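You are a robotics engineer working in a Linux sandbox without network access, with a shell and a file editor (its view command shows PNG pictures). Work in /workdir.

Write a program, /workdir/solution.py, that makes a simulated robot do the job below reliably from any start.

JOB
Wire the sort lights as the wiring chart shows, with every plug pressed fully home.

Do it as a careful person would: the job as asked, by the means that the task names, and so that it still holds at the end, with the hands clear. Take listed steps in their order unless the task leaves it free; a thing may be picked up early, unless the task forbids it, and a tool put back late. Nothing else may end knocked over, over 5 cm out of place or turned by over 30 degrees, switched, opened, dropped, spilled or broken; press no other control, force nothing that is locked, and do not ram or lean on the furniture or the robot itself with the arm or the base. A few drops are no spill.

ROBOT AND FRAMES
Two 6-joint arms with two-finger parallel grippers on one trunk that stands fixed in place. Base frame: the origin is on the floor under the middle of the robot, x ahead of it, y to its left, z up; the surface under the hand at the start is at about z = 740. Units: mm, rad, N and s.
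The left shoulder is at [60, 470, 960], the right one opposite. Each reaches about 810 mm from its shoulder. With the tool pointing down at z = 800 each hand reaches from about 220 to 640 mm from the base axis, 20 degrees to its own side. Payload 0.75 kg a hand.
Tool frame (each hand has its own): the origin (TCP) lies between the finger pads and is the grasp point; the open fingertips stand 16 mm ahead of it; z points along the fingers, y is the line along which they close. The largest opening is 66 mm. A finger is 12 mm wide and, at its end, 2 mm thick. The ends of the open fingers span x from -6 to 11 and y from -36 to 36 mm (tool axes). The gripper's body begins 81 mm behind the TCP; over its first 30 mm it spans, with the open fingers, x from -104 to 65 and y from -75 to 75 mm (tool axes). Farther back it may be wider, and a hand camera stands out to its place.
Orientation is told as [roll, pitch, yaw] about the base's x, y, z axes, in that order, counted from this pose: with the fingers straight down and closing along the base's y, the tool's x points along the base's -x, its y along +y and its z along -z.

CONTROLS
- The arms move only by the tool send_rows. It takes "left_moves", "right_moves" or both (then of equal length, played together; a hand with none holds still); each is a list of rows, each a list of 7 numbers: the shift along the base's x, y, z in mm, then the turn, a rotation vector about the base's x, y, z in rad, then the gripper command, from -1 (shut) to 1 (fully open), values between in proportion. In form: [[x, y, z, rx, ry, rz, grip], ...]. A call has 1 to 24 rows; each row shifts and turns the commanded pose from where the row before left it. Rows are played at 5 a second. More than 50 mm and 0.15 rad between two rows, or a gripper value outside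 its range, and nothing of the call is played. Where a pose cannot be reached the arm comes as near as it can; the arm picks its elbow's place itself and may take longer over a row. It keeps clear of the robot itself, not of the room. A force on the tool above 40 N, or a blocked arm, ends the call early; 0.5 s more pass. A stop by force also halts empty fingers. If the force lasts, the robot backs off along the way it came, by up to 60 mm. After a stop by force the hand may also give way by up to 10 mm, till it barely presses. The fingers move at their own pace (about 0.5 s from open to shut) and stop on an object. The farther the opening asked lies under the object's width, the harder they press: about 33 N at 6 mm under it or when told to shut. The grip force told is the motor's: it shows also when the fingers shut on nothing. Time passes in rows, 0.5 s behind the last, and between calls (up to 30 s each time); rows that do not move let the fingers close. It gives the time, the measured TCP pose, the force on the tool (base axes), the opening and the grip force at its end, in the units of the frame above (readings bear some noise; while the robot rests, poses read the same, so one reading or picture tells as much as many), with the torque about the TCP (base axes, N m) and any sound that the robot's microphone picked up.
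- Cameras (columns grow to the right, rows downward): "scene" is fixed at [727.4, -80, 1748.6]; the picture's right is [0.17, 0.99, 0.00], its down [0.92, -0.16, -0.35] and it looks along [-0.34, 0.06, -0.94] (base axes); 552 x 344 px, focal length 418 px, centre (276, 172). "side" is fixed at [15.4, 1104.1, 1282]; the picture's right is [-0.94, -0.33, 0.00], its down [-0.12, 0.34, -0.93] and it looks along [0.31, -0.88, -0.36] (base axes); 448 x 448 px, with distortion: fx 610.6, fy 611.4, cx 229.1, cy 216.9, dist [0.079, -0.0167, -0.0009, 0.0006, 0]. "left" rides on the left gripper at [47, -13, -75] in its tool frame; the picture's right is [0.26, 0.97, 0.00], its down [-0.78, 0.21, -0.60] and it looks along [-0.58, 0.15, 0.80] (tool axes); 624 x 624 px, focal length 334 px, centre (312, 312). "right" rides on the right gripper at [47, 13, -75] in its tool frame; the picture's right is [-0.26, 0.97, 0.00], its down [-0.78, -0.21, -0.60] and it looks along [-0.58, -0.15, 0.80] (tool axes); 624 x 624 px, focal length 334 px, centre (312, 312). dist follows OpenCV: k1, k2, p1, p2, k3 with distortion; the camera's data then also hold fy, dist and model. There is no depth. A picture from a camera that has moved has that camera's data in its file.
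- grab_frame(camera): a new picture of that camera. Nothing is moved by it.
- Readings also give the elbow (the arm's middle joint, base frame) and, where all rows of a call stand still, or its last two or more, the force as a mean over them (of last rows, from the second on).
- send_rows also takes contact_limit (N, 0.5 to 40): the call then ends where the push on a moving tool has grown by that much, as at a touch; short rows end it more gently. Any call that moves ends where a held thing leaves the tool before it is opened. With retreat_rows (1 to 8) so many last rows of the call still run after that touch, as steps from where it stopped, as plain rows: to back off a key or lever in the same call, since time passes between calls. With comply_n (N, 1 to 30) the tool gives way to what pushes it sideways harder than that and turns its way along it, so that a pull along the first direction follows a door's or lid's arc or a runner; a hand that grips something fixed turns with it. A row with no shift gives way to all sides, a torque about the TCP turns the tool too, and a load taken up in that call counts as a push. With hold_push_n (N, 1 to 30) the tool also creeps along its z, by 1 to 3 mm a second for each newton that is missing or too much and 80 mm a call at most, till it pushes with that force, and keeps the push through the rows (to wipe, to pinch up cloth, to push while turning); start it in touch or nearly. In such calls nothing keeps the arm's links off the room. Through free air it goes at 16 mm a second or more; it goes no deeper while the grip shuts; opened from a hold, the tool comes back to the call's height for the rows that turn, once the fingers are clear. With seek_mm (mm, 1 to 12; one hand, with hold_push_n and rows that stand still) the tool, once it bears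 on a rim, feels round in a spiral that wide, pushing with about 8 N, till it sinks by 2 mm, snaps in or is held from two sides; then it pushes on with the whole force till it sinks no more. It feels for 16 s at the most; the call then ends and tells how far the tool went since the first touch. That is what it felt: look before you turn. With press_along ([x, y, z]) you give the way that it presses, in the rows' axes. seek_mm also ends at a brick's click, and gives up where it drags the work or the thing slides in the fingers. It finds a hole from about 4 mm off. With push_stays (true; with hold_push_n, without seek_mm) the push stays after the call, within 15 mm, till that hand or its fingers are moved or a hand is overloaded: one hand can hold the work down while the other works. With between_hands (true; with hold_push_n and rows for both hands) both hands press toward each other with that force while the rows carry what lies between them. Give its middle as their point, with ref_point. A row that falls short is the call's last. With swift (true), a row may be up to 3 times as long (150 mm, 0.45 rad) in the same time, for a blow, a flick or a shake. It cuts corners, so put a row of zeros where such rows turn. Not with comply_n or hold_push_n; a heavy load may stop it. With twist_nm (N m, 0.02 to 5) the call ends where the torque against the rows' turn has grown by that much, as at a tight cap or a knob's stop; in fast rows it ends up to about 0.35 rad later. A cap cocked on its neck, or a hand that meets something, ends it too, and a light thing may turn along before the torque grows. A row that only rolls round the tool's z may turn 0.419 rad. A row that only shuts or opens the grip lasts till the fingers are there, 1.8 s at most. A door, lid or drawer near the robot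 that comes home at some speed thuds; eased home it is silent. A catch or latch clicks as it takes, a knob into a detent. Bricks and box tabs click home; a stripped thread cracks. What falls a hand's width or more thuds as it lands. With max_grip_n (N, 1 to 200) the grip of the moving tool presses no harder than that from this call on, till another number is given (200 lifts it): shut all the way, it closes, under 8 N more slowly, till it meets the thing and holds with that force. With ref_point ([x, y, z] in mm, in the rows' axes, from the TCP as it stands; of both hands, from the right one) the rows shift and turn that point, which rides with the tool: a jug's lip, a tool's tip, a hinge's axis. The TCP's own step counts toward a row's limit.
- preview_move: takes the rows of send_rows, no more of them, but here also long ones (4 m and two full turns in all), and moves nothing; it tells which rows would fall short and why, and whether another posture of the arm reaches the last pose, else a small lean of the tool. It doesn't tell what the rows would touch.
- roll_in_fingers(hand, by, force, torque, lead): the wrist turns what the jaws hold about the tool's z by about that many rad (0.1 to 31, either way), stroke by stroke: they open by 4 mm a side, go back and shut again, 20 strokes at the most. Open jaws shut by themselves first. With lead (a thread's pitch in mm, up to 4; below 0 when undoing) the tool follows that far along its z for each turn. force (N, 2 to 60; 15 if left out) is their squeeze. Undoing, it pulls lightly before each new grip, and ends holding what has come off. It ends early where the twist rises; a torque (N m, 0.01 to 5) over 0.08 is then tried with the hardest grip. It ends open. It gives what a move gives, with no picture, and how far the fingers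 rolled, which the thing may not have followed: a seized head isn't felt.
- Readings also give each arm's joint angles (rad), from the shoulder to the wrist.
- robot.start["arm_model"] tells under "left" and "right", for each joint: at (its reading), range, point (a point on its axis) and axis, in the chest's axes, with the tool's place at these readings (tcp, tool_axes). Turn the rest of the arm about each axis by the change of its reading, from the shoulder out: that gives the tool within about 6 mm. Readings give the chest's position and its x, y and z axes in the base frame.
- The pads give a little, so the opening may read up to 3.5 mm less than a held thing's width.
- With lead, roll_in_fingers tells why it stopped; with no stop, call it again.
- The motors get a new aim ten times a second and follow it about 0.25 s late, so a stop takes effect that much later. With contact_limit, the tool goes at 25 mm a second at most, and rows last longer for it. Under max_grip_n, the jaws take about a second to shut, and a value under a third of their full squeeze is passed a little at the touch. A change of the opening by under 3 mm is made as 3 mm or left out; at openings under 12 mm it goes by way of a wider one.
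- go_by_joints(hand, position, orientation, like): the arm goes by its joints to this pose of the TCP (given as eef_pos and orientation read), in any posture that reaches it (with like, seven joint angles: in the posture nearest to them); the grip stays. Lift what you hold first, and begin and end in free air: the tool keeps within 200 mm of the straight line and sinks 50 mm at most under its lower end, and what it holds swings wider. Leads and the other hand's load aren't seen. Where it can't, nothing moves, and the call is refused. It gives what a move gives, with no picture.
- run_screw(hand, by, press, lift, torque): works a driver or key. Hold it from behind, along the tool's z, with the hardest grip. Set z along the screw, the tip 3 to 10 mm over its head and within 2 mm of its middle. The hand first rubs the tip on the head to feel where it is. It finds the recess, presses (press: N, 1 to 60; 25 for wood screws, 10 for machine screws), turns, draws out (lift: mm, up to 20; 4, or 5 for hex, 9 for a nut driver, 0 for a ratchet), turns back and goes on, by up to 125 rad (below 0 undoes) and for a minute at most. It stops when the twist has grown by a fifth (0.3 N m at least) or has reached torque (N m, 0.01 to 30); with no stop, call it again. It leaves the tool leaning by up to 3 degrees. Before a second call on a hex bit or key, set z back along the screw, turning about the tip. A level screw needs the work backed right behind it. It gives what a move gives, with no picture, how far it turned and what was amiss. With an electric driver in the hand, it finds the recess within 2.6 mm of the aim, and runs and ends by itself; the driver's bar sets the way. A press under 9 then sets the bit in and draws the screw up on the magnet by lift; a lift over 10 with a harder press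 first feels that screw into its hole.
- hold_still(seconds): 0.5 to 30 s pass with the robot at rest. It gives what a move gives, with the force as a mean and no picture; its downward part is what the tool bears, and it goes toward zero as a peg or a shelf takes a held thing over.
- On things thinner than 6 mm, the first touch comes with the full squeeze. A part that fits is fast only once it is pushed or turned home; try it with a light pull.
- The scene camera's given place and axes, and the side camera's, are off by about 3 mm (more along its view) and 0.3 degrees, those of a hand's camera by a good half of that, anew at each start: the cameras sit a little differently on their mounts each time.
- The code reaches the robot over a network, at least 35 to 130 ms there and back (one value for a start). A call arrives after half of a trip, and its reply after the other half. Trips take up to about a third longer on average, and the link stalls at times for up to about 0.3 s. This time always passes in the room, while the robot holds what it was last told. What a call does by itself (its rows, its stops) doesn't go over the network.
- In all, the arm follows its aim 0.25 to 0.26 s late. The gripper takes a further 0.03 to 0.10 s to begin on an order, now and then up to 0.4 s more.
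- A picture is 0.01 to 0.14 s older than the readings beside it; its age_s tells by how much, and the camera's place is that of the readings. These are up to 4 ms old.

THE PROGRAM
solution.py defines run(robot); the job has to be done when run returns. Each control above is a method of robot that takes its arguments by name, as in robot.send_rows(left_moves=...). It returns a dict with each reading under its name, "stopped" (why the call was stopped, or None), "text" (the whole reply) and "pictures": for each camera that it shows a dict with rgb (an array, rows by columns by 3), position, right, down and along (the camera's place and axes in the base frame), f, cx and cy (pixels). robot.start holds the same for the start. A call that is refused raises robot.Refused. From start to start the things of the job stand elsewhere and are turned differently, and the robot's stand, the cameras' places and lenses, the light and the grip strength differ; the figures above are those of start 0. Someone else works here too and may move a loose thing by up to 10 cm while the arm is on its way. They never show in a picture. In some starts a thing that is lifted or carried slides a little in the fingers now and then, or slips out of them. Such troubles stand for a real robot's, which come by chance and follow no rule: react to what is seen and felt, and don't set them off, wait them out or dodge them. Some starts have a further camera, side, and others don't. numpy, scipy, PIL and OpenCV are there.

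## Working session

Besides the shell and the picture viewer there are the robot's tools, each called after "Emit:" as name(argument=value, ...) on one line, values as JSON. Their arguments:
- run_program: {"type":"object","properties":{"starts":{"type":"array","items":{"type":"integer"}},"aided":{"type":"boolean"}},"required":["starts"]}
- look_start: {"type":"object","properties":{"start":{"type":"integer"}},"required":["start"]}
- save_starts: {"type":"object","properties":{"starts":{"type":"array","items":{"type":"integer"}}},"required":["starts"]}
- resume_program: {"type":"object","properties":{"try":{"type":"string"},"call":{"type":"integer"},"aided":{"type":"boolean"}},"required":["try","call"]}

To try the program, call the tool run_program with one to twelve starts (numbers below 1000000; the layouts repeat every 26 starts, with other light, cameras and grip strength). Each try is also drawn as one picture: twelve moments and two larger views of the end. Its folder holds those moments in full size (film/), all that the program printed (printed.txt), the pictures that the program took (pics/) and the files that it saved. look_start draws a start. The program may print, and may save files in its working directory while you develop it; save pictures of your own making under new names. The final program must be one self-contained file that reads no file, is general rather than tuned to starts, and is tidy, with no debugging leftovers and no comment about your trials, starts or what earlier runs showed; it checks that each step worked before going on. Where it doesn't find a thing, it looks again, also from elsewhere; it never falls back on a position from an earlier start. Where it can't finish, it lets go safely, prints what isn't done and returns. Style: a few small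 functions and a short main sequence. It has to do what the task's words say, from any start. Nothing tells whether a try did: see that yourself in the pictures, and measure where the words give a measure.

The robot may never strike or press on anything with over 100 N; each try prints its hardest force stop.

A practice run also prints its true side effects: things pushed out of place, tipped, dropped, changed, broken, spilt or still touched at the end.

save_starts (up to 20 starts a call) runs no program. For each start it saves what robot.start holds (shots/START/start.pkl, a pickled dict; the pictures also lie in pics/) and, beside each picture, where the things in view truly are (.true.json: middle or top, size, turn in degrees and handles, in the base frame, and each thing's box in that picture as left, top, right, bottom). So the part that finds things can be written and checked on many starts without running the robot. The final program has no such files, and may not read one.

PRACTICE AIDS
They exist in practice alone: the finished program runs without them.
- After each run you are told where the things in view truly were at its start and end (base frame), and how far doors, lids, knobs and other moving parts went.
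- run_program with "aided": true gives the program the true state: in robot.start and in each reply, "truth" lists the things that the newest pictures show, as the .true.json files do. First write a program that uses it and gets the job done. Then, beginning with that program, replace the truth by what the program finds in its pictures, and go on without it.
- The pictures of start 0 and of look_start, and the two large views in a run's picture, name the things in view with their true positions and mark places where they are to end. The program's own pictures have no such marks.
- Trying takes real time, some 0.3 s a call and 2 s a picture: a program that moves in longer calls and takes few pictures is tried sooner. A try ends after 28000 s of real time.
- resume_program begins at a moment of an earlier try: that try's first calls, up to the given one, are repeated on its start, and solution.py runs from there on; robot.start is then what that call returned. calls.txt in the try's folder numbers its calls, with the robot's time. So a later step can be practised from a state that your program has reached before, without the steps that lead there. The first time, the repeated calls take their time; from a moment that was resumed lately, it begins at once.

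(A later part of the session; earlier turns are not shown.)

```bash
cd /workdir && sed -n 270,325p dev/w_job.py; cat dev/w_cell.py
```

```text
    try:
        grasp = come_near(cell, grasp, names)
    finally:
        cell.tried.append(grasp)
    p, R = grasp.pose
    floor = grasp.plug.ground - 16 * R[2, 2] + 6 * abs(R[2, 0])
    p = np.r_[p[:2], max(p[2], floor)]
    arm.line(p - 22 * R[:, 2], R, 8)
    arm.line(p - 12 * R[:, 2], R, 6)
    arm.settle(0 * Z, p - 9 * R[:, 2], R, 1.3, 3)
    arm.line(p - (1.5 if p[2] < floor + 1.5 else 0) * Z, R, 4)
    p, R = arm.pose()
    arm.set_opening(0)
    taken = grasp.plug.carried(-R.T @ p, R.T)
    lean = np.degrees(np.arctan2(taken.axes[0, 0], taken.axes[2, 0]))
    LOG('picked', arm.opening, arm.reply[arm.side + '_grip_force'], taken.place, grasp.lean, np.degrees(np.arcsin(taken.axes[1, 0])), lean)  # DEV
    if not thickness - 3.5 < arm.opening < np.hypot(width, thickness) + 2:
        raise Trouble('the fingers do not hold the plug')
    held = held_pose(taken.kind, lean, width > thickness and arm.opening < (width + thickness) / 2 - 1.3)
    held.place = taken.place * [1, 0, 1]
    return held


def held_in_view(arm, view, held):
    """Measure the plug in the fingers, where it may have slid or turned."""
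    p, R = arm.pose()
    expected = held.carried(p, R)
    order = [0, 2, 1, 3, 5, 4] if edgewise(held) else [0, 1, 2, 3, 4, 5]
    found = fit_near(view, expected, np.array([3, 1.5, 3, 0.02, 0.08, 0.02])[order], [np.array([0, 0, 0, 0, pitch, 0])[order] for pitch in (-0.08, 0, 0.08)])
    if found.score < 0.38:
        starts = [np.array([ahead, 0, 0, 0, pitch, 0])[order] for ahead in (-7, 0, 7) for pitch in (-0.35, 0, 0.35)]
        slid = fit_near(view, expected, np.array([8, 1.5, 5, 0.03, 0.4, 0.03])[order], starts)
        found = slid if slid.score > found.score + 0.09 else found
    KEEP('held', view, plug=found, before=expected)  # DEV
    LOG('held', found.score, (found.place - expected.place) @ expected.axes, np.degrees(turn_of(expected.axes.T @ found.axes)))  # DEV
    return found.carried(-R.T @ p, R.T)


def socket_in_view(cell, view, kind, name, turn=0):
    """Place of the socket and axes for its plug, as this picture shows them."""
    place, axes = upright_at(cell, kind, name, -SHELL[kind][0], turn)
    if view.change is None:
        return place, axes
    seen_from, back = view.place + view.change[:3], rot(-view.change[3:])
    LOG('socket', name, view.place + back @ (place - seen_from) - place, np.degrees(view.change[3:]))  # DEV
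    return view.place + back @ (place - seen_from), back @ axes


def probe(arm, held, socket, goal, R):
    """Set the tip down at the goal and press; tells whether the plug has gone in."""
    tip, length = held.tip(), SHELL[held.kind][0]
    arm.line(goal + 10 * Z - R @ tip, R, 6)
    arm.line(goal + 4 * Z - R @ tip, R, 3)
    arm.settle(tip, goal + 2 * Z, R, 0.7)
    arm.nudge(tip, goal - 2 * Z, R)
    for force, least in ((6, -3), (11, 0.14 * length), (14, 0.25 * length), (17, 0.36 * length), (19, 0.4 * length)):
from w_plug import *
import copy

HAND_POINTS = np.array([(x, y, z) for z, xs, ys in ((-10, (-10, 10), (-22, 22)), (-35, (-16, 16), (-32, 32)), (-60, (-22, 22), (-42, 0, 42)),
                                                    (-81, (-32, 32), (-75, -38, 0, 38, 75)), (-111, (-32, 32), (-75, 0, 75)),
                                                    (-72, (65,), (-25, 25)), (-100, (65,), (-25, 25)),
                                                    (-81, (-104, -80, -55), (-22, 0, 22)), (-120, (-104, -70), (-22, 22)),
                                                    (-170, (-40, 40), (-40, 40))) for x in xs for y in ys], float)
TRUNK = np.array([(-300, -610, 0), (187, 610, 845)])


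def roomy(q):
    """Whether a posture leaves every joint some way to go."""
    return q[1] < 1.13 and 0.6 < q[2] < 2.85 and max(abs(q[3]), abs(q[5])) < 2.9


def strain(q):
    """How poor a posture is: nearly stretched, nearly folded, or with the wrist nearly straight or wound up."""
    stretch = max(ramp(q[1], 1.0, 1.13), ramp(q[2], 0.9, 0.6))
    return 3 * stretch + 3 * ramp(q[2], 2.55, 2.85) + 3 * ramp(abs(q[4]), 0.45, 0.15) + 2 * ramp(max(abs(q[3]), abs(q[5])), 2.3, 2.9)


def detour(arm, a, b):
    """The cost of going between two postures, with the turning that the tool does beyond need."""
    turns = [arm.forward(a + t * (b - a))[1] for t in (0, 0.25, 0.5, 0.75, 1)]
    angle = lambda A, B: np.arccos(np.clip((np.sum(A * B) - 1) / 2, -1, 1))
    return 0.2 * np.abs(b - a)[3:].sum() + 1.5 * (sum(map(angle, turns, turns[1:])) - angle(turns[0], turns[-1]))


def route(arm, poses, start=None):
    """The cheapest postures for a list of poses, each with its choices of (place, axes, cost); and that cost."""
    best = [(0.0, [] if start is None else [start])]
    for choices in poses:
        options = [(q, cost + 0.5 * strain(q)) for p, R, cost in choices for q in arm.postures(p, R) if roomy(q)]
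        if not options:
            return np.inf, []
        best = [min(((total + cost + (detour(arm, path[-1], q) if path else 0), path + [q]) for total, path in best), key=lambda way: way[0]) for q, cost in options]
    return min(best, key=lambda way: way[0])


def patch(middle, deep, wide):
    """A grid of points round a place."""
    return np.array([middle + a * deep * X + b * wide * Y for a in np.linspace(-1, 1, 7) for b in np.linspace(-1, 1, 7)])


class Cell:
    """The two arms, and what is known of the bench."""

    def __init__(self, robot):
        self.robot = robot
        self.arms = [Arm(robot, 'left'), Arm(robot, 'right')]
        self.survey = Survey(*locate_row(robot.start['pictures']))
        self.busy, self.seated, self.loose, self.untouched, self.tried = list(self.arms), [], [], [], []
        self.expected, self.turnovers = None, 0
        for arm in self.arms:
            p, R = arm.pose()
            arm.eye = View(robot.start['pictures'][arm.side], arm.side)
            arm.eye.place, arm.eye.axes, arm.eye.bench = (arm.eye.place - p) @ R, R.T @ arm.eye.axes, bench_colour(arm.eye)

    def socket(self, name):
        return self.survey.point(SOCKETS[name] * Y)

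    def bench(self, before, y):
        """The place on the bench that lies so far before the line of sockets."""
        return np.array([self.survey.state[0] - before, y, BENCH])

    def lying(self, kind, before, y, heading):
        """A plug that would lie flat at such a place, with its tip this way (degrees)."""
        return Plug(kind, self.bench(before, y) + 7 * Z, rot(np.radians(heading) * Z))

    def before_row(self, ys):
        """Those of these places across the bench that lie before the row, and not beyond its ends."""
        return [y for y in ys if -545 < y - self.survey.state[1] < 215]

    def picture(self, arm):
        view = View(self.robot.grab_frame(camera=arm.side)['pictures'][arm.side], arm.side, arm.opening)
        view.bench, view.change = arm.eye.bench, self.survey.update(view, arm.sign, arm.q)
        for each in self.arms:
            each.offsets, each.shift = np.split(self.survey.errors(each.sign)[:9], [6])
        return view

    def clearance(self, p, R, arches=False):
        """How far the hand, its fingertips aside, stays from bench, units, chart, trunk, and seated plugs or the arches of their cords."""
        boxes = [((-900, -900, -200), (900, 900, BENCH - TOP)), ((FRONT, -560, -50), (BACK, 266, 0)),
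                 ((BAND, -560, -50), (BACK, 266, 26)), ((115, -600, -50), (400, 400, 300)), TRUNK - self.survey.state[:3]]
        reach = np.array([45, 20, 130]) if arches else np.array([7, 9, 45])
        boxes += [(SOCKETS[name] * Y - reach, SOCKETS[name] * Y + reach) for name in self.seated]
        low, high = np.transpose(boxes, (1, 0, 2))
        points = (p + HAND_POINTS @ R.T - self.survey.state[:3])[:, None]
        outside = np.maximum(low - points, points - high)
        return (np.linalg.norm(np.maximum(outside, 0), axis=2) + np.minimum(outside.max(2), 0)).min()

    def way(self, arm, q, margin, hump=0, arches=False):
        """A path to a posture, with as small a hump as keeps the hand clear."""
        room = lambda path: min(self.clearance(*arm.forward(each)[:2], arches) for each in path)
        margin = min(margin, room([arm.q, q]) - 3)
        paths = [arm.swing(arm.q, q, hump + more) for more in (0, 40, 90, 160)]
        return next((path for path in paths if room(path) > margin), max(paths, key=room))

    def move(self, arm, q):
        room = [self.clearance(*arm.forward(arm.q + t * (q - arm.q))[:2], True) for t in np.linspace(0, 1, 16)]
        if min(room) < min(30, room[0] - 3, room[-1] - 3) or not arm.jump(q):
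            arm.travel(self.way(arm, q, 30, arches=True))

    def park(self, arm):
        place = np.array([360.0, -440.0 * arm.sign, 1010.0])
        options = [q for roll in (0, 180) for q in arm.postures(place, tool_axes(25 * arm.sign, 10, roll))]
        self.move(arm, min(options, key=lambda q: np.abs(q - arm.q).sum()))
        self.busy = [each for each in self.busy if each is not arm]

    def go(self, arm, q):
        """Bring an empty hand to a posture, once the other arm is out of the way."""
        for other in [each for each in self.busy if each is not arm]:
            self.park(other)
        self.busy = [arm]
        self.move(arm, q)

    def viewpoints(self, arm, points, distance, wish):
        """Postures from which the hand's camera sees these points, with their costs."""
        eye = copy.copy(arm.eye)
        for yaw, tilt, roll, low in itertools.product(range(-90, 91, 30), (-15, 5, 25, 45), (0, 180), (-0.12, -0.3)):
            R = tool_axes(yaw, tilt, roll)
            sight = R @ unit(np.array([low, -0.06 * arm.sign, 1]))
            eye.place, eye.axes = points.mean(0) - distance * sight, R @ arm.eye.axes
            p = eye.place - R @ arm.eye.place
            postures = [q for q in arm.postures(p, R) if roomy(q)]
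            if postures and self.clearance(p, R) > 25:
                cost = 14 * (1 - eye.shows(points).mean()) + 4 * np.linalg.norm(sight - unit(wish)) + 5 * ramp(self.clearance(p, R, True), 40, 0)
                yield from ((cost + 0.7 * strain(q) + np.abs(q - arm.q).sum() / 4 + 1.5 * (arm not in self.busy), arm, q) for q in postures)

    def look(self, points, distance, wish=-Z, arms=None):
        """A picture of these points, taken about along the wished direction with the fingers open."""
        options = [option for arm in arms or self.arms for option in self.viewpoints(arm, points, distance, wish)]
        if not options:
            raise Trouble('no place to look from')
        _, arm, q = min(options, key=lambda option: option[0])
        self.go(arm, q)
        if arm.opening < 60:
            arm.set_opening(66)
        return self.picture(arm)

    def look_for_plugs(self, points, distance, wish=-Z, arms=None):
        """The loose plugs on a patch of the bench; they replace what was remembered there."""
        view, row = self.look(points, distance, wish, arms), self.survey.state[0]
        xs, ys = np.arange(row - 330, row - 10, 1.5), points[:, 1].mean() + np.arange(-240, 240, 1.5)
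        in_sight = lambda plug: view.shows(plug.middle() + CORNERS * [14, 14, 0]).all() and abs(plug.middle()[1] - ys.mean()) < 220
        found = [plug for kind in BODY for plug in spot_plugs(view, kind, xs, ys, BENCH) if in_sight(plug) and 35 < row - plug.middle()[0] < 300]
        self.loose = [old for old in self.loose if not in_sight(old) and not any(same_place(old, new, 15) for new in found)] + found
        KEEP('look', view, plugs=found)  # DEV
        LOG('look', points.mean(0), view.shows(points).mean(), *[(p.kind[0], *p.middle()[:2].round().astype(int).tolist(), round(describe(p)[0]), round(p.score, 2)) for p in found])  # DEV
        return found

    def calibrate(self):
        """Let each hand see the row from postures that differ much, which brings out the errors of its joints."""
        for arm in self.arms:
            points, used = patch(self.bench(-10, -270 * arm.sign) + (TOP - BENCH) * Z, 40, 100), []
            points[:, 1] += np.clip(points[:, 1].mean(), self.socket('D IN')[1], self.socket('SCANNER DATA')[1]) - points[:, 1].mean()
            options = [option for distance in (190, 260) for option in self.viewpoints(arm, points, distance, np.array([0.5, 0, -1]))]
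            for _ in range(4):
                q = min(options, key=lambda option: option[0] - 2.5 * min((np.linalg.norm(option[2] - old) for old in used), default=0))[2]
                used.append(q)
                self.go(arm, q)
                KEEP('cal', self.picture(arm))  # DEV
                continue  # DEV
                self.picture(arm)

    def sweep(self):
        """Look over the whole bench before the row."""
        for y in np.linspace(220, -460, 5) + self.survey.state[1]:
            self.look_for_plugs(patch(self.bench(135, y), 85, 115), 310, arms=[self.arms[int(y < 0)]])


def same_place(a, b, within):
    return np.linalg.norm((a.middle() - b.middle())[:2]) < within
```

```bash
cd /workdir && cat dev/w_plug.py; cat dev/p.py dev/s.sh dev/devlog.py dev/build.py; cat dev/resume.txt
```

```text
from w_eye import *
import itertools

BODY = {'link': (28.0, 17.0, 14.0), 'scanner': (30.0, 18.0, 13.0), 'power': (30.0, 13.0, 13.0)}
SHELL = {'link': (13.0, 11.7, 8.0), 'scanner': (9.0, 12.0, 4.5), 'power': (10.0, 5.5, 5.5)}
CORNERS = np.array([(a, b, c) for a in (-1, 1) for b in (-1, 1) for c in (-1, 1)], float)


class Plug:
    """The middle of a plug body's front face, and its axes: toward the tip, along its width, along its thickness."""

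    def __init__(self, kind, place, axes, score=0.0):
        self.kind, self.place, self.axes, self.score = kind, place, axes, score

    def at(self, local):
        return self.place + local @ self.axes.T

    def moved(self, change):
        pivot = -BODY[self.kind][0] / 2 * X
        axes = self.axes @ rot(change[3:6])
        return Plug(self.kind, self.at(pivot + change[:3]) - axes @ pivot, axes, self.score)

    def carried(self, p, R):
        return Plug(self.kind, p + R @ self.place, R @ self.axes, self.score)

    def middle(self):
        return self.at(-BODY[self.kind][0] / 2 * X)

    def tip(self):
        return self.at(SHELL[self.kind][0] * X)

    def lowest(self):
        body, shell = np.array(BODY[self.kind]), np.array(SHELL[self.kind])
        return min(self.at((CORNERS - X) * body / 2 - 1.5 * CORNERS)[:, 2].min() - 1.5, self.at((CORNERS + X) * shell / 2 - CORNERS)[:, 2].min() - 1)


def ramp(value, low, high):
    return np.clip((value - low) / (high - low), 0, 1)


def bench_colour(view):
    logs = np.log(view.rgb[view.free > 0] + 6)
    return np.median(logs[(logs[:, 1] - logs[:, 0] > 0.12) & (logs[:, 1] > logs[:, 2] - 0.05)], 0)


def lead_mask(view, kind):
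    """How much each pixel looks like a lead of this kind; colours are taken against the bench's green."""
    if kind in view.masks:
        return view.masks[kind]
    red, green, blue = (np.log(cv2.GaussianBlur(view.rgb, (0, 0), 0.8) + 6) - view.bench).transpose(2, 0, 1)
    warm, cold = red - green - 0.23, blue - green - 0.12
    orange = ramp(-cold / np.maximum(warm, 0.05), 0.35, 0.65)
    if kind == 'link':
        mask = ramp(warm, 0.08, 0.32) * orange
    elif kind == 'power':
        mask = ramp(warm, 0.2, 0.55) * (1 - orange)
    else:
        mask = ramp(warm + 0.6 * cold, -0.2, -0.08) * ramp(warm, 0.25, 0.1) * ramp(cold, 0.32, 0.18) * ramp(green, 0.05, -0.2)
    return view.masks.setdefault(kind, (mask * view.free).astype(np.float32))


def spot_plugs(view, kind, xs, ys, ground):
    """Plugs that lie about level: a body of the lead's colour with a cord behind it, and nothing such beside or before it."""
    z = ground + 9
    mask, valid = view.from_above(lead_mask(view, kind) ** 2, xs, ys, z)
    length, width, thickness = BODY[kind]
    a, b = np.meshgrid(*[np.arange(-22, 23) * (xs[1] - xs[0])] * 2, indexing='ij')
    angles, scores = np.radians(np.arange(0, 360, 10)), []
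    for angle in angles:
        along, aside = a * np.cos(angle) + b * np.sin(angle), np.abs(b * np.cos(angle) - a * np.sin(angle))
        parts = ((1.0, (np.abs(along) < length / 2 - 1) & (aside < (width + thickness) / 4 - 1.5)),
                 (-0.7, (np.abs(along) < length / 2) & (aside > width / 2 + 3) & (aside < width / 2 + 9)),
                 (-0.35, (along > length / 2 + 3) & (along < length / 2 + 13) & (aside < 4)),
                 (-0.35, (along < -length / 2 - 4) & (along > -length / 2 - 12) & (aside > 6) & (aside < 11)),
                 (0.35, (along < -length / 2 - 2) & (along > -length / 2 - 18) & (aside < 2.5)))
        scores.append(cv2.filter2D(mask, -1, sum(k * part / part.sum() for k, part in parts).astype(np.float32)))
    best = np.max(scores, 0) * cv2.erode(valid.astype(np.uint8), np.ones((19, 19)))
    found = []
    while best.max() > 0.92 and len(found) < 12:
        i, j = np.unravel_index(best.argmax(), best.shape)
        axes = rot(angles[np.argmax([score[i, j] for score in scores])] * Z)
        found.append(Plug(kind, np.array([xs[i], ys[j], z]) + axes[:, 0] * length / 2, axes, float(best[i, j])))
        found[-1].view, found[-1].ground = view, ground
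        for x, y, _ in found[-1].at(np.outer([-10, -length, -length - 12], X)):
            best[np.hypot(*np.meshgrid(xs - x, ys - y, indexing='ij')) < 13] = 0
    return found


def trace_cord(view, plug):
    """Pixels along the cord that leaves a plug, as far as it can be followed; it goes straight on at crossings."""
    mask, length = cv2.GaussianBlur(lead_mask(view, plug.kind), (0, 0), 1.0), BODY[plug.kind][0]
    back, at = view.project(plug.at(np.outer([-length + 2, -length - 3], X)))
    step, heading, path = np.linalg.norm(at - back), np.arctan2(*(at - back)[::-1]), [at]
    for _ in range(70):
        turns = np.linspace(-0.7, 0.7, 21)
        ways = step * np.c_[np.cos(heading + turns), np.sin(heading + turns)]
        support = view.sample(mask, path[-1] + ways[:, None] * np.arange(0.5, 2.6, 0.5)[:, None]).mean(1)
        best = np.argmax(support - 0.4 * turns ** 2)
        if support[best] < 0.2:
            break
        heading += turns[best]
        path.append(path[-1] + ways[best])


def box_outline(view, plug, corners, radius):
    """Points (in the plug's axes) on the outline of a box with rounded edges, with their normals in the picture."""
    pixels = view.project(plug.at(corners))
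    hull = cv2.convexHull(pixels.astype(np.float32), returnPoints=False).ravel()
    found = []
    for i, j in zip(hull, np.roll(hull, 1)):
        along = pixels[j] - pixels[i]
        if np.linalg.norm(along) > 5:
            normal = unit(along[::-1] * [-1, 1])
            normal *= np.sign(normal @ (pixels[i] - pixels.mean(0)))
            found += [(corners[i] + t * (corners[j] - corners[i]), normal, radius) for t in np.linspace(0.06, 0.94, int(np.clip(np.linalg.norm(along) / 4, 3, 14)))]
    return found, pixels[hull].astype(np.float32)


def outline(view, plug):
    """Outline points, normals and radii of body, cord and shell, and which of them belong to the shell."""
    body, shell = np.array(BODY[plug.kind]), np.array(SHELL[plug.kind])
    found, hull = box_outline(view, plug, (CORNERS - X) * body / 2 - 1.6 * CORNERS, 1.6)
    ends = view.project(plug.at(np.array([0 * X, -body[0] * X])))
    normal = unit((ends[1] - ends[0])[::-1] * [-1, 1] + 1e-6)
    others = [(-(body[0] + back) * X, k * normal, radius) for back, radius in ((4, 3.2), (6, 2.9), (11, 2.2), (14, 2.2), (17, 2.2)) for k in (1, -1)]
    if plug.kind == 'power':
        metal = [(ahead * X, k * normal, shell[1] / 2) for ahead in np.linspace(2, 8, 5) for k in (1, -1)]
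    else:
        metal = box_outline(view, plug, (CORNERS + X) * (shell - 1.5 * X) / 2 - 0.2 * CORNERS, 0.2)[0]
        metal = [part for part in metal if abs(part[1] @ normal) > 0.7]
    scale = view.f / np.linalg.norm(plug.place - view.place)
    others, metal = ([part for part in group if cv2.pointPolygonTest(hull, view.project(plug.at(part[0])).tolist(), True) < -1.6 * scale - 2] for group in (others, metal))
    points, normals, radii = map(np.array, zip(*found, *others, *metal))
    return points, normals, radii, np.arange(len(points)) >= len(found) + len(others)


def fit_plug(views, start, doubts):
    """Fit a plug's outline to its pictures and score it by the last. doubts(plug) gives what is known besides, in standard deviations."""
    layers = [(-cv2.GaussianBlur(lead_mask(view, start.kind), (0, 0), 0.7), cv2.GaussianBlur(np.sqrt(view.rgb), (0, 0), 0.7)) for view in views]
    scales = [view.f / np.linalg.norm(start.place - view.place) for view in views]
    x = np.zeros(6 + 2 * len(views))
    for span in (5.0, 4.0, 3.0, 2.0, 1.4, 0.0, 0.0):
        outlines = [outline(view, start.moved(x)) for view in views]

        def edge(x, i):
            points, normals, radii, _ = outlines[i]
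            points = start.moved(x).at(points)
            return views[i].project(points) + normals * (radii * views[i].f / np.linalg.norm(points - views[i].place, axis=1))[:, None] + x[6 + 2 * i:8 + 2 * i]

        targets, trusts, widths = [], [], []
        for i, (view, (mask, colour), scale, (_, normals, _, metal)) in enumerate(zip(views, layers, scales, outlines)):
            shift, strength = find_edges(view, mask, edge(x, i), normals, max(round(span * scale), 3))
            trust = np.clip(strength / 0.15, 0, 1) ** 2 * ~metal
            if not span:
                shift, strength = find_edges(view, colour, edge(x, i), normals, 2.5, True)
                trust = np.clip(strength / 0.5, 0, 1) ** 2
            targets.append(edge(x, i) + shift[:, None] * normals)
            trusts.append(trust)
            widths.append(np.full(len(shift), max(span * scale / 3, 0.6)))
        trust, width = np.concatenate(trusts), np.concatenate(widths)

        def misfit(x):
            sways = [x[6 + 2 * i:8 + 2 * i] / (scale * (1.5 if i < len(views) - 1 else 0.01)) for i, scale in enumerate(scales)]
            return np.concatenate([np.sum((edge(x, i) - targets[i]) * outlines[i][1], 1) for i in range(len(views))] + [doubts(start.moved(x))] + sways)

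        miss, J = slopes(misfit, x, 1e-3)
        step = np.zeros(len(x))
        for _ in range(4):
            left = (miss + J @ step)[:len(trust)]
            weight = np.r_[trust / (1 + (left / width) ** 2) / (1.5 * width) ** 2, np.ones(len(miss) - len(trust))]
            step = -np.linalg.solve(J.T @ (J * weight[:, None]) + np.diag(np.r_[[0.01] * 3, [10] * 3, np.zeros(len(x) - 6)]), J.T @ (weight * miss))
        x = x + step
    plug = start.moved(x)
    plug.score = float(np.mean((np.sqrt(trust) * np.exp(-(left / 0.9) ** 2))[-len(trusts[-1]):])) - 0.003 * float(np.sum(np.square(doubts(plug))))
    return plug


def fit_lying(views, seen):
    """The full pose of a plug that rests on the bench or on a unit: flat or on its side, level or with its tip down."""
    def doubts(plug):
        return [(plug.lowest() - seen.ground) / 2.0, plug.axes[2, 0] / 0.3, plug.axes[2, 1] * plug.axes[2, 2] / 0.2]

    level = rot(np.arctan2(seen.axes[1, 0], seen.axes[0, 0]) * Z)
    sight, fits = unit(seen.middle() - views[0].place), []
    for roll, pitch in itertools.product((0.0,) if seen.kind == 'power' else (0.0, np.pi / 2), (0.0, 0.35)):
        start = Plug(seen.kind, 0 * X, level @ rot(pitch * Y) @ rot(roll * X))
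        start.place = seen.middle() - start.middle()
        start.place = start.place + sight * (seen.ground - start.lowest()) / sight[2]
        fits.append(fit_plug(views, start, doubts))
    LOG('  lying', *[f'{p.score:.2f} {p.middle()[2]:.0f} {describe(p).round()}' for p in fits])  # DEV
    best = max(fits, key=lambda plug: plug.score - 0.05 * abs(plug.axes[2, 1]))
    best.view, best.ground = views[-1], seen.ground
    return best


def fit_near(view, expected, spread, starts):
    """The pose of a plug that is expected here; spread is in its own axes, starts are changes to try from."""
    def doubts(plug):
        return np.r_[(plug.middle() - expected.middle()) @ expected.axes, turn_of(expected.axes.T @ plug.axes)] / spread

    return max((fit_plug([view], expected.moved(np.array(start, float)), doubts) for start in starts), key=lambda plug: plug.score)


def describe(plug):  # DEV
    return np.degrees([np.arctan2(plug.axes[1, 0], plug.axes[0, 0]), -np.arcsin(plug.axes[2, 0]), np.arctan2(plug.axes[2, 1], plug.axes[2, 2])])  # DEV
import sys,glob,re
# one line per pick attempt
for r in sorted(glob.glob(f'/workdir/runs/{sys.argv[1]}*')):
    if len(sys.argv)>2 and r.split('start')[1] not in sys.argv[2].split(','): continue
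    print('==',r[-11:]); cur=''; out=[]; near=''; chk=''
    for l in open(r+'/log.txt',errors='ignore'):
        l=l.strip(); B=re.findall(r'\[([^\]]*)\]',l); I=lambda s:','.join('%.0f'%float(x) for x in s.split())
        if l.startswith('CHECK') and 'step' in l: chk=l.split()[1]
        if l.startswith('PLAN'):
            if cur: out.append(cur)
            m=re.search(r'\] (left|right) (\d+)',l); cur='c%s %s %s%s'%(chk,B[0].replace("'",'').replace('CONTROLLER','CT').replace(', ','/'),m[1][0],m[2])
        elif l.startswith('KEEP') and 'near' in l: cur+=' k'+l.split()[1]
        elif l.startswith('near'): cur+=' %s (%s) (%s)'%(l.split()[1],I(B[0]),I(B[1]))
        elif l.startswith('picked'): cur+=' op'+l.split()[1][:-1]
        elif l.startswith('LAY'): cur+=' LAY(%s)(%s)'%(I(B[0])[:-4],I(B[2]))
        elif l.startswith('SEATED'): cur+=' OK'
        elif l.startswith('REFUSED'): cur+=' ref'
        elif l.startswith('TROUBLE') and not l.startswith('TROUBLE holding'): cur+=' !'+l[8:34]
    out.append(cur)
    for o in out:
        if len(sys.argv)>3 or not(o.endswith('OK') and '!' not in o): print(o)
#!/bin/bash
# summary of a run
for r in /workdir/runs/$1*; do echo "== $r"; grep -a "${2:-PLAN\|SEATED\|TROUBLE\|LAY\|standing}" $r/log.txt | cut -c1-${3:-170}; grep -a -A20 Traceback $r/printed.txt | tail -n 4;  grep -a "Not done\|All leads" $r/printed.txt; done
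import numpy as np, pickle, copy, os
_f=[None]; _n=[0]
def fmt(a):
    if isinstance(a,np.ndarray): return '['+' '.join(('%.3f' if np.abs(a).max()<.3 else '%.2f' if np.abs(a).max()<5 else '%.1f')%v for v in a.ravel())+']'
    if isinstance(a,(float,np.floating)): return '%.2f'%a
    return str(a)
def LOG(*a):
    if os.environ.get('OFFLINE'):
        if os.environ['OFFLINE']=='v': print(*map(fmt,a))
        return
    if _f[0] is None: _f[0]=open('log.txt','w')
    print(*map(fmt,a),file=_f[0],flush=True)
def KEEP(tag,view,**kw):
    if os.environ.get('OFFLINE'): return
    import cv2
    _n[0]+=1; os.makedirs('keep',exist_ok=True); d={k:v for k,v in view.__dict__.items() if k not in('rgb','free','masks','log')}
    d['png']=cv2.imencode('.png',view.rgb.astype(np.uint8))[1]; d['freepng']=cv2.imencode('.png',view.free)[1]
    D=lambda u:{a:b for a,b in u.__dict__.items() if a in('kind','place','axes','score','crowding','ground')}
    kw={k:(D(v) if hasattr(v,'kind') else [D(u) for u in v] if isinstance(v,list) else v) for k,v in kw.items()}
    pickle.dump((tag,d,kw),open('keep/%03d_%s.pkl'%(_n[0],tag),'wb')); LOG('KEEP',_n[0],tag)

# ---- checkpoints: CHECK(cell,tag,**locals) ; resume with dev/resume.txt = run folder name
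_G={}; _calls=[0]
class Counted:
    def __init__(s,r): s.__dict__['r']=r
    def __getattr__(s,k):
        v=getattr(s.r,k)
        if k in('send_rows','go_by_joints','grab_frame','hold_still','preview_move'):
            def f(**kw):
                _calls[0]+=1
                return v(**kw)
            return f
        return v
def _rebuild(name): c=_G[name]; return c.__new__(c)
def _grasp(t): return _G['Grasp'](*t)
def _unpng(b):
    import cv2; return cv2.imdecode(b,-1)
def _unpngf(b): return _unpng(b).astype(np.float32)
class _P(pickle.Pickler):
    def persistent_id(s,o): return 'robot' if isinstance(o,Counted) else None
    def reducer_override(s,o):
        import cv2
        if type(o).__name__=='Grasp' and not isinstance(o,type): return _grasp,(tuple(o),)
        if type(o).__name__ in('Cell','Arm','Survey','Plug','View') and not isinstance(o,type):
            d=dict(o.__dict__)
            if 'masks' in d: d['masks']={}
            if 'reply' in d: d['reply']={k:v for k,v in d['reply'].items() if k!='pictures'}
            return _rebuild,(type(o).__name__,),d
        if isinstance(o,np.ndarray) and o.shape[:2]==(624,624): return (_unpngf if o.dtype==np.float32 else _unpng),(cv2.imencode('.png',o.astype(np.uint8))[1],)
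        return NotImplemented
def CHECK(cell,tag,**kw):
    if os.environ.get('OFFLINE'): return
    os.makedirs('check',exist_ok=True)
    _P(open('check/%04d_%s.pkl'%(_calls[0],tag),'wb')).dump((tag,cell,kw)); LOG('CHECK',_calls[0],tag,max(a.reply['time_s'] for a in cell.arms))
def LOADCHECK(path,G,robot=None):
    _G.update(G); u=pickle.Unpickler(open(path,'rb')); u.persistent_load=lambda _:robot
    return u.load()
def RESUME(robot,G):
    import glob
    if robot.start.get('time_s',1)==0: return None
    run,call=open('/workdir/dev/resume.txt').read().split()[:2]
    tag,cell,kw=LOADCHECK(glob.glob(f'/workdir/runs/{run}*/check/{int(call):04d}_*')[-1],G,robot); _calls[0]=int(call); LOG('RESUMED',run,call,tag)
    if os.path.exists('/workdir/dev/after.py'):
        H=dict(G); H.update(kw); H['cell']=cell; exec(open('/workdir/dev/after.py').read(),H)
        if H.get('END'): raise SystemExit
    return cell
import sys,re
dev='final' not in sys.argv
out=[]
for f in ('w_arm','w_eye','w_plug','w_cell','w_job'):
    for l in open(f'/workdir/dev/{f}.py').read().split('\n'):
        if l.startswith('from w_'): continue
        if l.endswith('# DEV') and not dev: continue
        out.append(l)
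s='\n'.join(out)
if dev: s=s.replace("    cell = Cell(robot)\n    cell.calibrate()\n    cell.sweep()\n","    robot = Counted(robot)\n    cell = RESUME(robot, globals())\n    if cell is None:\n        cell = Cell(robot)\n        cell.calibrate()\n        cell.sweep()\n")
if dev: s="import sys; sys.path.insert(0,'/workdir/dev')\n"+s
s=re.sub(r'\n{4,}','\n\n\n',s).rstrip()+'\n'
open('/workdir/solution.py','w').write(s); print(len(s.split('\n')),'lines')
024_start13 98
```

```bash
cd /workdir && cat dev/w_eye.py
```

```text
from w_arm import *
from scipy.ndimage import map_coordinates

BENCH, TOP = 740.0, 782.0
FRONT, BAND, BACK = -30.1, 33.8, 78.0
SLATE = (50, 62, 80)
UNITS = [(229.9, 69.8, SLATE), (139.4, 80.2, SLATE), (0.0, 157.0, SLATE), (-142.8, 87.5, (170, 40, 40)),
         (-240.8, 87.5, (35, 65, 160)), (-338.9, 87.5, (190, 160, 20)), (-436.9, 87.5, (25, 100, 50)), (-525.8, 65.5, SLATE)]
SOCKETS = {'POWER DC': 229.9, 'SCANNER DATA': 139.4, 'CONTROLLER DC': 50.6, 'CONTROLLER DATA': 0.0, 'CONTROLLER OUT': -50.6,
           'A IN': -120.8, 'A OUT': -164.8, 'B IN': -218.8, 'B OUT': -262.8, 'C IN': -316.9, 'C OUT': -360.9,
           'D IN': -414.9, 'D OUT': -458.9, 'BUZZER IN': -525.8}


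class View:
    """A picture, the pose of its camera, and the pixels that the fingers leave free."""

    def __init__(self, picture, side=None, opening=66.0):
        self.rgb, self.f = picture['rgb'].astype(np.float32), picture['f']
        self.centre = np.array([picture['cx'], picture['cy']]) - 0.5
        self.place = np.array(picture['position'], float)
        self.axes = Rotation.from_matrix(np.c_[picture['right'], picture['down'], picture['along']]).as_matrix()
        free = np.ones(self.rgb.shape[:2], np.uint8)
        if side:
            wide = np.array([[(0, 199), (209, 195), (211, 232), (-22, 624), (-22, 624)], [(624, 340), (415, 254), (403, 285), (462, 624), (624, 624)]])
            shut = np.array([[(0, 226), (296, 217), (294, 252), (172, 624), (0, 624)], [(624, 344), (346, 234), (333, 268), (358, 624), (624, 624)]])
            for finger in shut + (wide - shut) * (opening - 16) / 50:
                cv2.fillPoly(free, [finger.astype(np.int32)], 0)
        self.free, self.masks = free[:, ::-1].copy() if side == 'right' else free, {}

    def project(self, points, change=None):
        place, axes = (self.place, self.axes) if change is None else self.moved(change)
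        local = (points - place) @ axes
        return self.centre + self.f * local[..., :2] / np.maximum(local[..., 2:], 1.0)

    def moved(self, change):
        return self.place + change[:3], rot(change[3:]) @ self.axes

    def sample(self, image, pixels):
        return map_coordinates(image, [pixels[..., 1], pixels[..., 0]], order=1, cval=0.0)

    def shows(self, points):
        """Which of these points are in plain sight, from not too far aside."""
        sights = points - self.place
        return (self.sample(self.free, self.project(points)) > 0) & (-sights[..., 2] > np.hypot(sights[..., 0], sights[..., 1]))

    def on_plane(self, pixels, z):
        rays = np.c_[(pixels - self.centre) / self.f, np.ones(len(pixels))] @ self.axes.T
        return self.place + rays * (z - self.place[2]) / np.minimum(rays[:, 2:], -0.01)

    def from_above(self, image, xs, ys, z):
        """The image laid on a level plane (rows along x, columns along y), and where it is valid."""
        grid = self.project(np.stack([*np.meshgrid(xs, ys, indexing='ij'), np.full((len(xs), len(ys)), z)], -1)).astype(np.float32)
        return cv2.remap(image, grid, None, cv2.INTER_LINEAR), cv2.remap(self.free, grid, None, cv2.INTER_NEAREST) > 0


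def socket_outline(name):
    """Points on the edge of a socket and their normals, which point from dark to light."""
    if name.endswith('DC'):
        angle = np.arange(12) * np.pi / 6
        normals = np.c_[np.cos(angle), np.sin(angle), 0 * angle]
        return 3.3 * normals + SOCKETS[name] * Y, normals
    return rectangle(SOCKETS[name] * Y, 5.8 if name.endswith('DATA') else 9.2, 13.2, 4)


def segment(a, b, normal, count):
    share = (np.arange(count)[:, None] + 0.5) / count
    return a * (1 - share) + b * share, np.tile(normal, (count, 1))


def rectangle(middle, deep, wide, count):
    sides = [segment(middle + k * a * u / 2 - (b / 2 - 1) * v, middle + k * a * u / 2 + (b / 2 - 1) * v, k * u, count)
             for k in (1, -1) for a, u, b, v in ((deep, X, wide, Y), (wide, Y, deep, X))]
    return [np.vstack(part) for part in zip(*sides)]


def row_edges():
    parts = [socket_outline(name) for name in SOCKETS]
    points, normals = rectangle(58.2 * X, 25.1, 80.7, 6)
    parts.append((points, -normals))
    for y, width, _ in UNITS:
        parts.append(segment(BAND * X + (y - width / 2 + 4) * Y, BAND * X + (y + width / 2 - 4) * Y, -X, 14))
        parts.append(segment(FRONT * X + (y - width / 2 + 4) * Y, FRONT * X + (y + width / 2 - 4) * Y, X, 4))
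        parts += [segment((FRONT + 4) * X + (y + k * width / 2) * Y, (BAND - 3) * X + (y + k * width / 2) * Y, -k * Y, 4) for k in (1, -1)]
    return [np.vstack(part) for part in zip(*parts)]


def features(rgb):
    """Local contrast and two colour differences, none of which depends much on the light."""
    red, green, blue = np.log(rgb + 12).transpose(2, 0, 1)
    layers = np.dstack([np.minimum(np.minimum(red, green), blue), red - green, (red + green) / 2 - blue]).astype(np.float32)
    return np.clip(layers - cv2.GaussianBlur(layers, (0, 0), 8), -0.5, 0.5)


def match_row(view, xs, ys):
    """How well the row of units fits with the middle of its controller at each of these places (2 mm apart)."""
    pattern = np.full((70, 440, 3), (70, 100, 85), np.float32)
    for y, width, colour in UNITS:
        columns = slice(round((y - width / 2 + 590) / 2), round((y + width / 2 + 590) / 2))
        pattern[round((FRONT + 44) / 2):, columns][:32], pattern[round((BAND + 44) / 2):round((BACK + 44) / 2), columns] = (160, 165, 175), colour
    for y in SOCKETS.values():
        cv2.circle(pattern, (round((y + 590) / 2), 22), 2, (20, 20, 20), -1)
    seen, valid = view.from_above(view.rgb, np.arange(xs[0] - 44, xs[-1] + 95, 2), np.arange(ys[0] - 590, ys[-1] + 289, 2), TOP)
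    seen = features(np.where(valid[..., None], seen, seen[valid].mean(0) if valid.any() else 0)) * valid[..., None]
    return cv2.matchTemplate(seen, features(pattern), cv2.TM_CCORR)


def find_edges(view, image, pixels, normals, span, either_way=False):
    """Where the image rises most steeply along each normal within span pixels, and how steeply."""
    steps = np.arange(-span, span + 0.1, 0.5)
    track = pixels[:, None] + steps[:, None] * normals[:, None]
    values = np.stack([view.sample(layer, track) for layer in np.atleast_3d(image).transpose(2, 0, 1)], -1)
    slope = values[:, 2:] - values[:, :-2]
    slope = np.linalg.norm(slope, axis=2) if either_way else slope[..., 0]
    best = np.clip(np.argmax(slope * np.exp(-0.7 * (steps[1:-1] / span) ** 2), 1), 1, slope.shape[1] - 2)
    a, b, c = (slope[np.arange(len(best)), best + k] for k in (-1, 0, 1))
    shift = steps[best + 1] + 0.5 * np.clip(0.5 * (a - c) / np.minimum(a - 2 * b + c, -1e-6), -1, 1)
    return shift, np.where(view.sample(view.free, track).min(1) > 0, b, 0.0)


def image_normals(view, points, normals, change=None):
    pixels = view.project(points, change)
    along = view.project(points + np.cross(Z, normals), change) - pixels
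    across = along[:, ::-1] * [-1, 1] / (np.linalg.norm(along, axis=1, keepdims=True) + 1e-9)
    return pixels, across * np.sign(np.sum(across * (view.project(points + normals, change) - pixels), 1, keepdims=True))


def slopes(function, x, step):
    base = function(x)
    return base, np.transpose([(function(x + h * e) - base) / h for e, h in zip(np.eye(len(x)), np.broadcast_to(step, len(x)))])


def fit_row(view, points, normals, prior, change):
    """Correct the camera's pose till the edges fit; gives the change, its spread, and how many edges agree of how many."""
    grey = cv2.GaussianBlur(np.log(view.rgb.min(2) + 20), (0, 0), 0.8)
    pixels = view.project(points, change)
    shown = view.sample(view.free, pixels) > 0
    points, normals, weight = points[shown], normals[shown], np.linalg.inv(prior)
    if len(points) < 30:
        return change, prior, 0, len(points)
    for span in (12, 10, 8, 6, 5, 4, 3, 3):
        pixels, across = image_normals(view, points, normals, change)
        shift, strength = find_edges(view, grey, pixels, across, span)
        _, J = slopes(lambda c: np.sum((view.project(points, c) - pixels) * across, 1), change, [0.1] * 3 + [1e-4] * 3)
        step = np.zeros(6)
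        for _ in range(4):
            trust = np.clip(strength / 0.12, 0, 1) ** 2 / (1 + ((shift - J @ step) / (span / 5)) ** 2) / (span / 2.5) ** 2
            spread = np.linalg.inv(J.T @ (J * trust[:, None]) + weight)
            step = spread @ (J.T @ (trust * shift) - weight @ change)
        change = change + step
    return change, spread, int(np.sum((np.abs(shift - J @ step) < 1) & (strength > 0.05))), len(points)


class Survey:
    """Keeps the place of the row and the errors of both arms, refined by every picture that shows the row."""
    ARM_SPREAD = np.r_[np.radians([0.8, 0.5, 0.5, 2, 2, 2]), [1.5] * 3, [1.5] * 3, [0.003] * 3]
    PICTURE_SPREAD = np.r_[[0.8] * 3, [0.004] * 3]

    def __init__(self, x, y):
        self.state = np.r_[x, y, TOP, 0.0, np.zeros(30)]
        self.spread = np.diag(np.r_[8, 8, 0.5, 0.004, self.ARM_SPREAD, self.ARM_SPREAD] ** 2)
        self.edges = row_edges()

    def errors(self, sign, state=None):
        return (self.state if state is None else state)[4:].reshape(2, -1)[int(sign > 0)]

    def camera(self, state, sign, q, place, axes):
        errors = self.errors(sign, state)
        (a, A, _), (b, B, _) = forward(sign, q), forward(sign, q + errors[:6])
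        return b + errors[6:9] + B @ (A.T @ (place - a) + errors[9:12]), B @ rot(errors[12:]) @ A.T @ axes

    def point(self, offset):
        return self.state[:3] + offset @ rot(self.state[3] * Z).T

    def update(self, view, sign, q):
        """Set the view's pose by the kinematics; gives the change of pose that the row asks for, if it is seen well."""
        read = sign, q, view.place, view.axes
        view.place, view.axes = self.camera(self.state, *read)

        def relative(state):
            place, axes = self.camera(state, *read)
            back = rot((self.state[3] - state[3]) * Z)
            return np.r_[self.state[:3] + back @ (place - state[:3]), turn_of(back @ axes @ view.axes.T)]

        _, H = slopes(relative, self.state, 1e-4)
        prior = H @ self.spread @ H.T + np.diag(self.PICTURE_SPREAD ** 2)
        points, normals = self.point(self.edges[0]), self.edges[1]
        starts = [np.zeros(6)]
        if np.trace(prior[3:, 3:]) > 0.012 ** 2:
            near = np.arange(-30, 31, 2)
            i, j = np.unravel_index(match_row(view, self.state[0] + near, self.state[1] + near).argmax(), (len(near),) * 2)
            starts.append(np.r_[-near[i], -near[j], np.zeros(4)])
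        change, spread, agree, shown = max((fit_row(view, points, normals, prior, start) for start in starts), key=lambda fit: fit[2])
        LOG('  row', agree, shown, float(change @ np.linalg.solve(prior, change)), change[:3], np.degrees(change[3:]))  # DEV
        if agree < max(25, 0.4 * shown) or change @ np.linalg.solve(prior, change) > 50:
            return None
        fitted, before = view.moved(change), self.state
        gain = self.spread @ H.T @ np.linalg.inv(prior)
        self.state, self.spread = self.state + gain @ change, self.spread - gain @ (prior - spread) @ gain.T
        view.place, view.axes = self.camera(self.state, *read)
        onward = rot((self.state[3] - before[3]) * Z)
        return np.r_[self.state[:3] + onward @ (fitted[0] - before[:3]) - view.place, turn_of(onward @ fitted[1] @ view.axes.T)]


def locate_row(pictures):
    """The middle of the controller, from the fixed camera and, less sharply, from the hands' cameras."""
    xs, ys, score = np.arange(420, 660, 2), np.arange(-100, 500, 2), 0
    for name, side, blur in (('scene', None, 3), ('left', 'left', 9), ('right', 'right', 9)):
        score = score + cv2.GaussianBlur(cv2.dilate(match_row(View(pictures[name], side), xs, ys), np.ones((blur, blur))), (0, 0), blur / 2)
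    i, j = np.unravel_index(score.argmax(), score.shape)
    return xs[i], ys[j]
```

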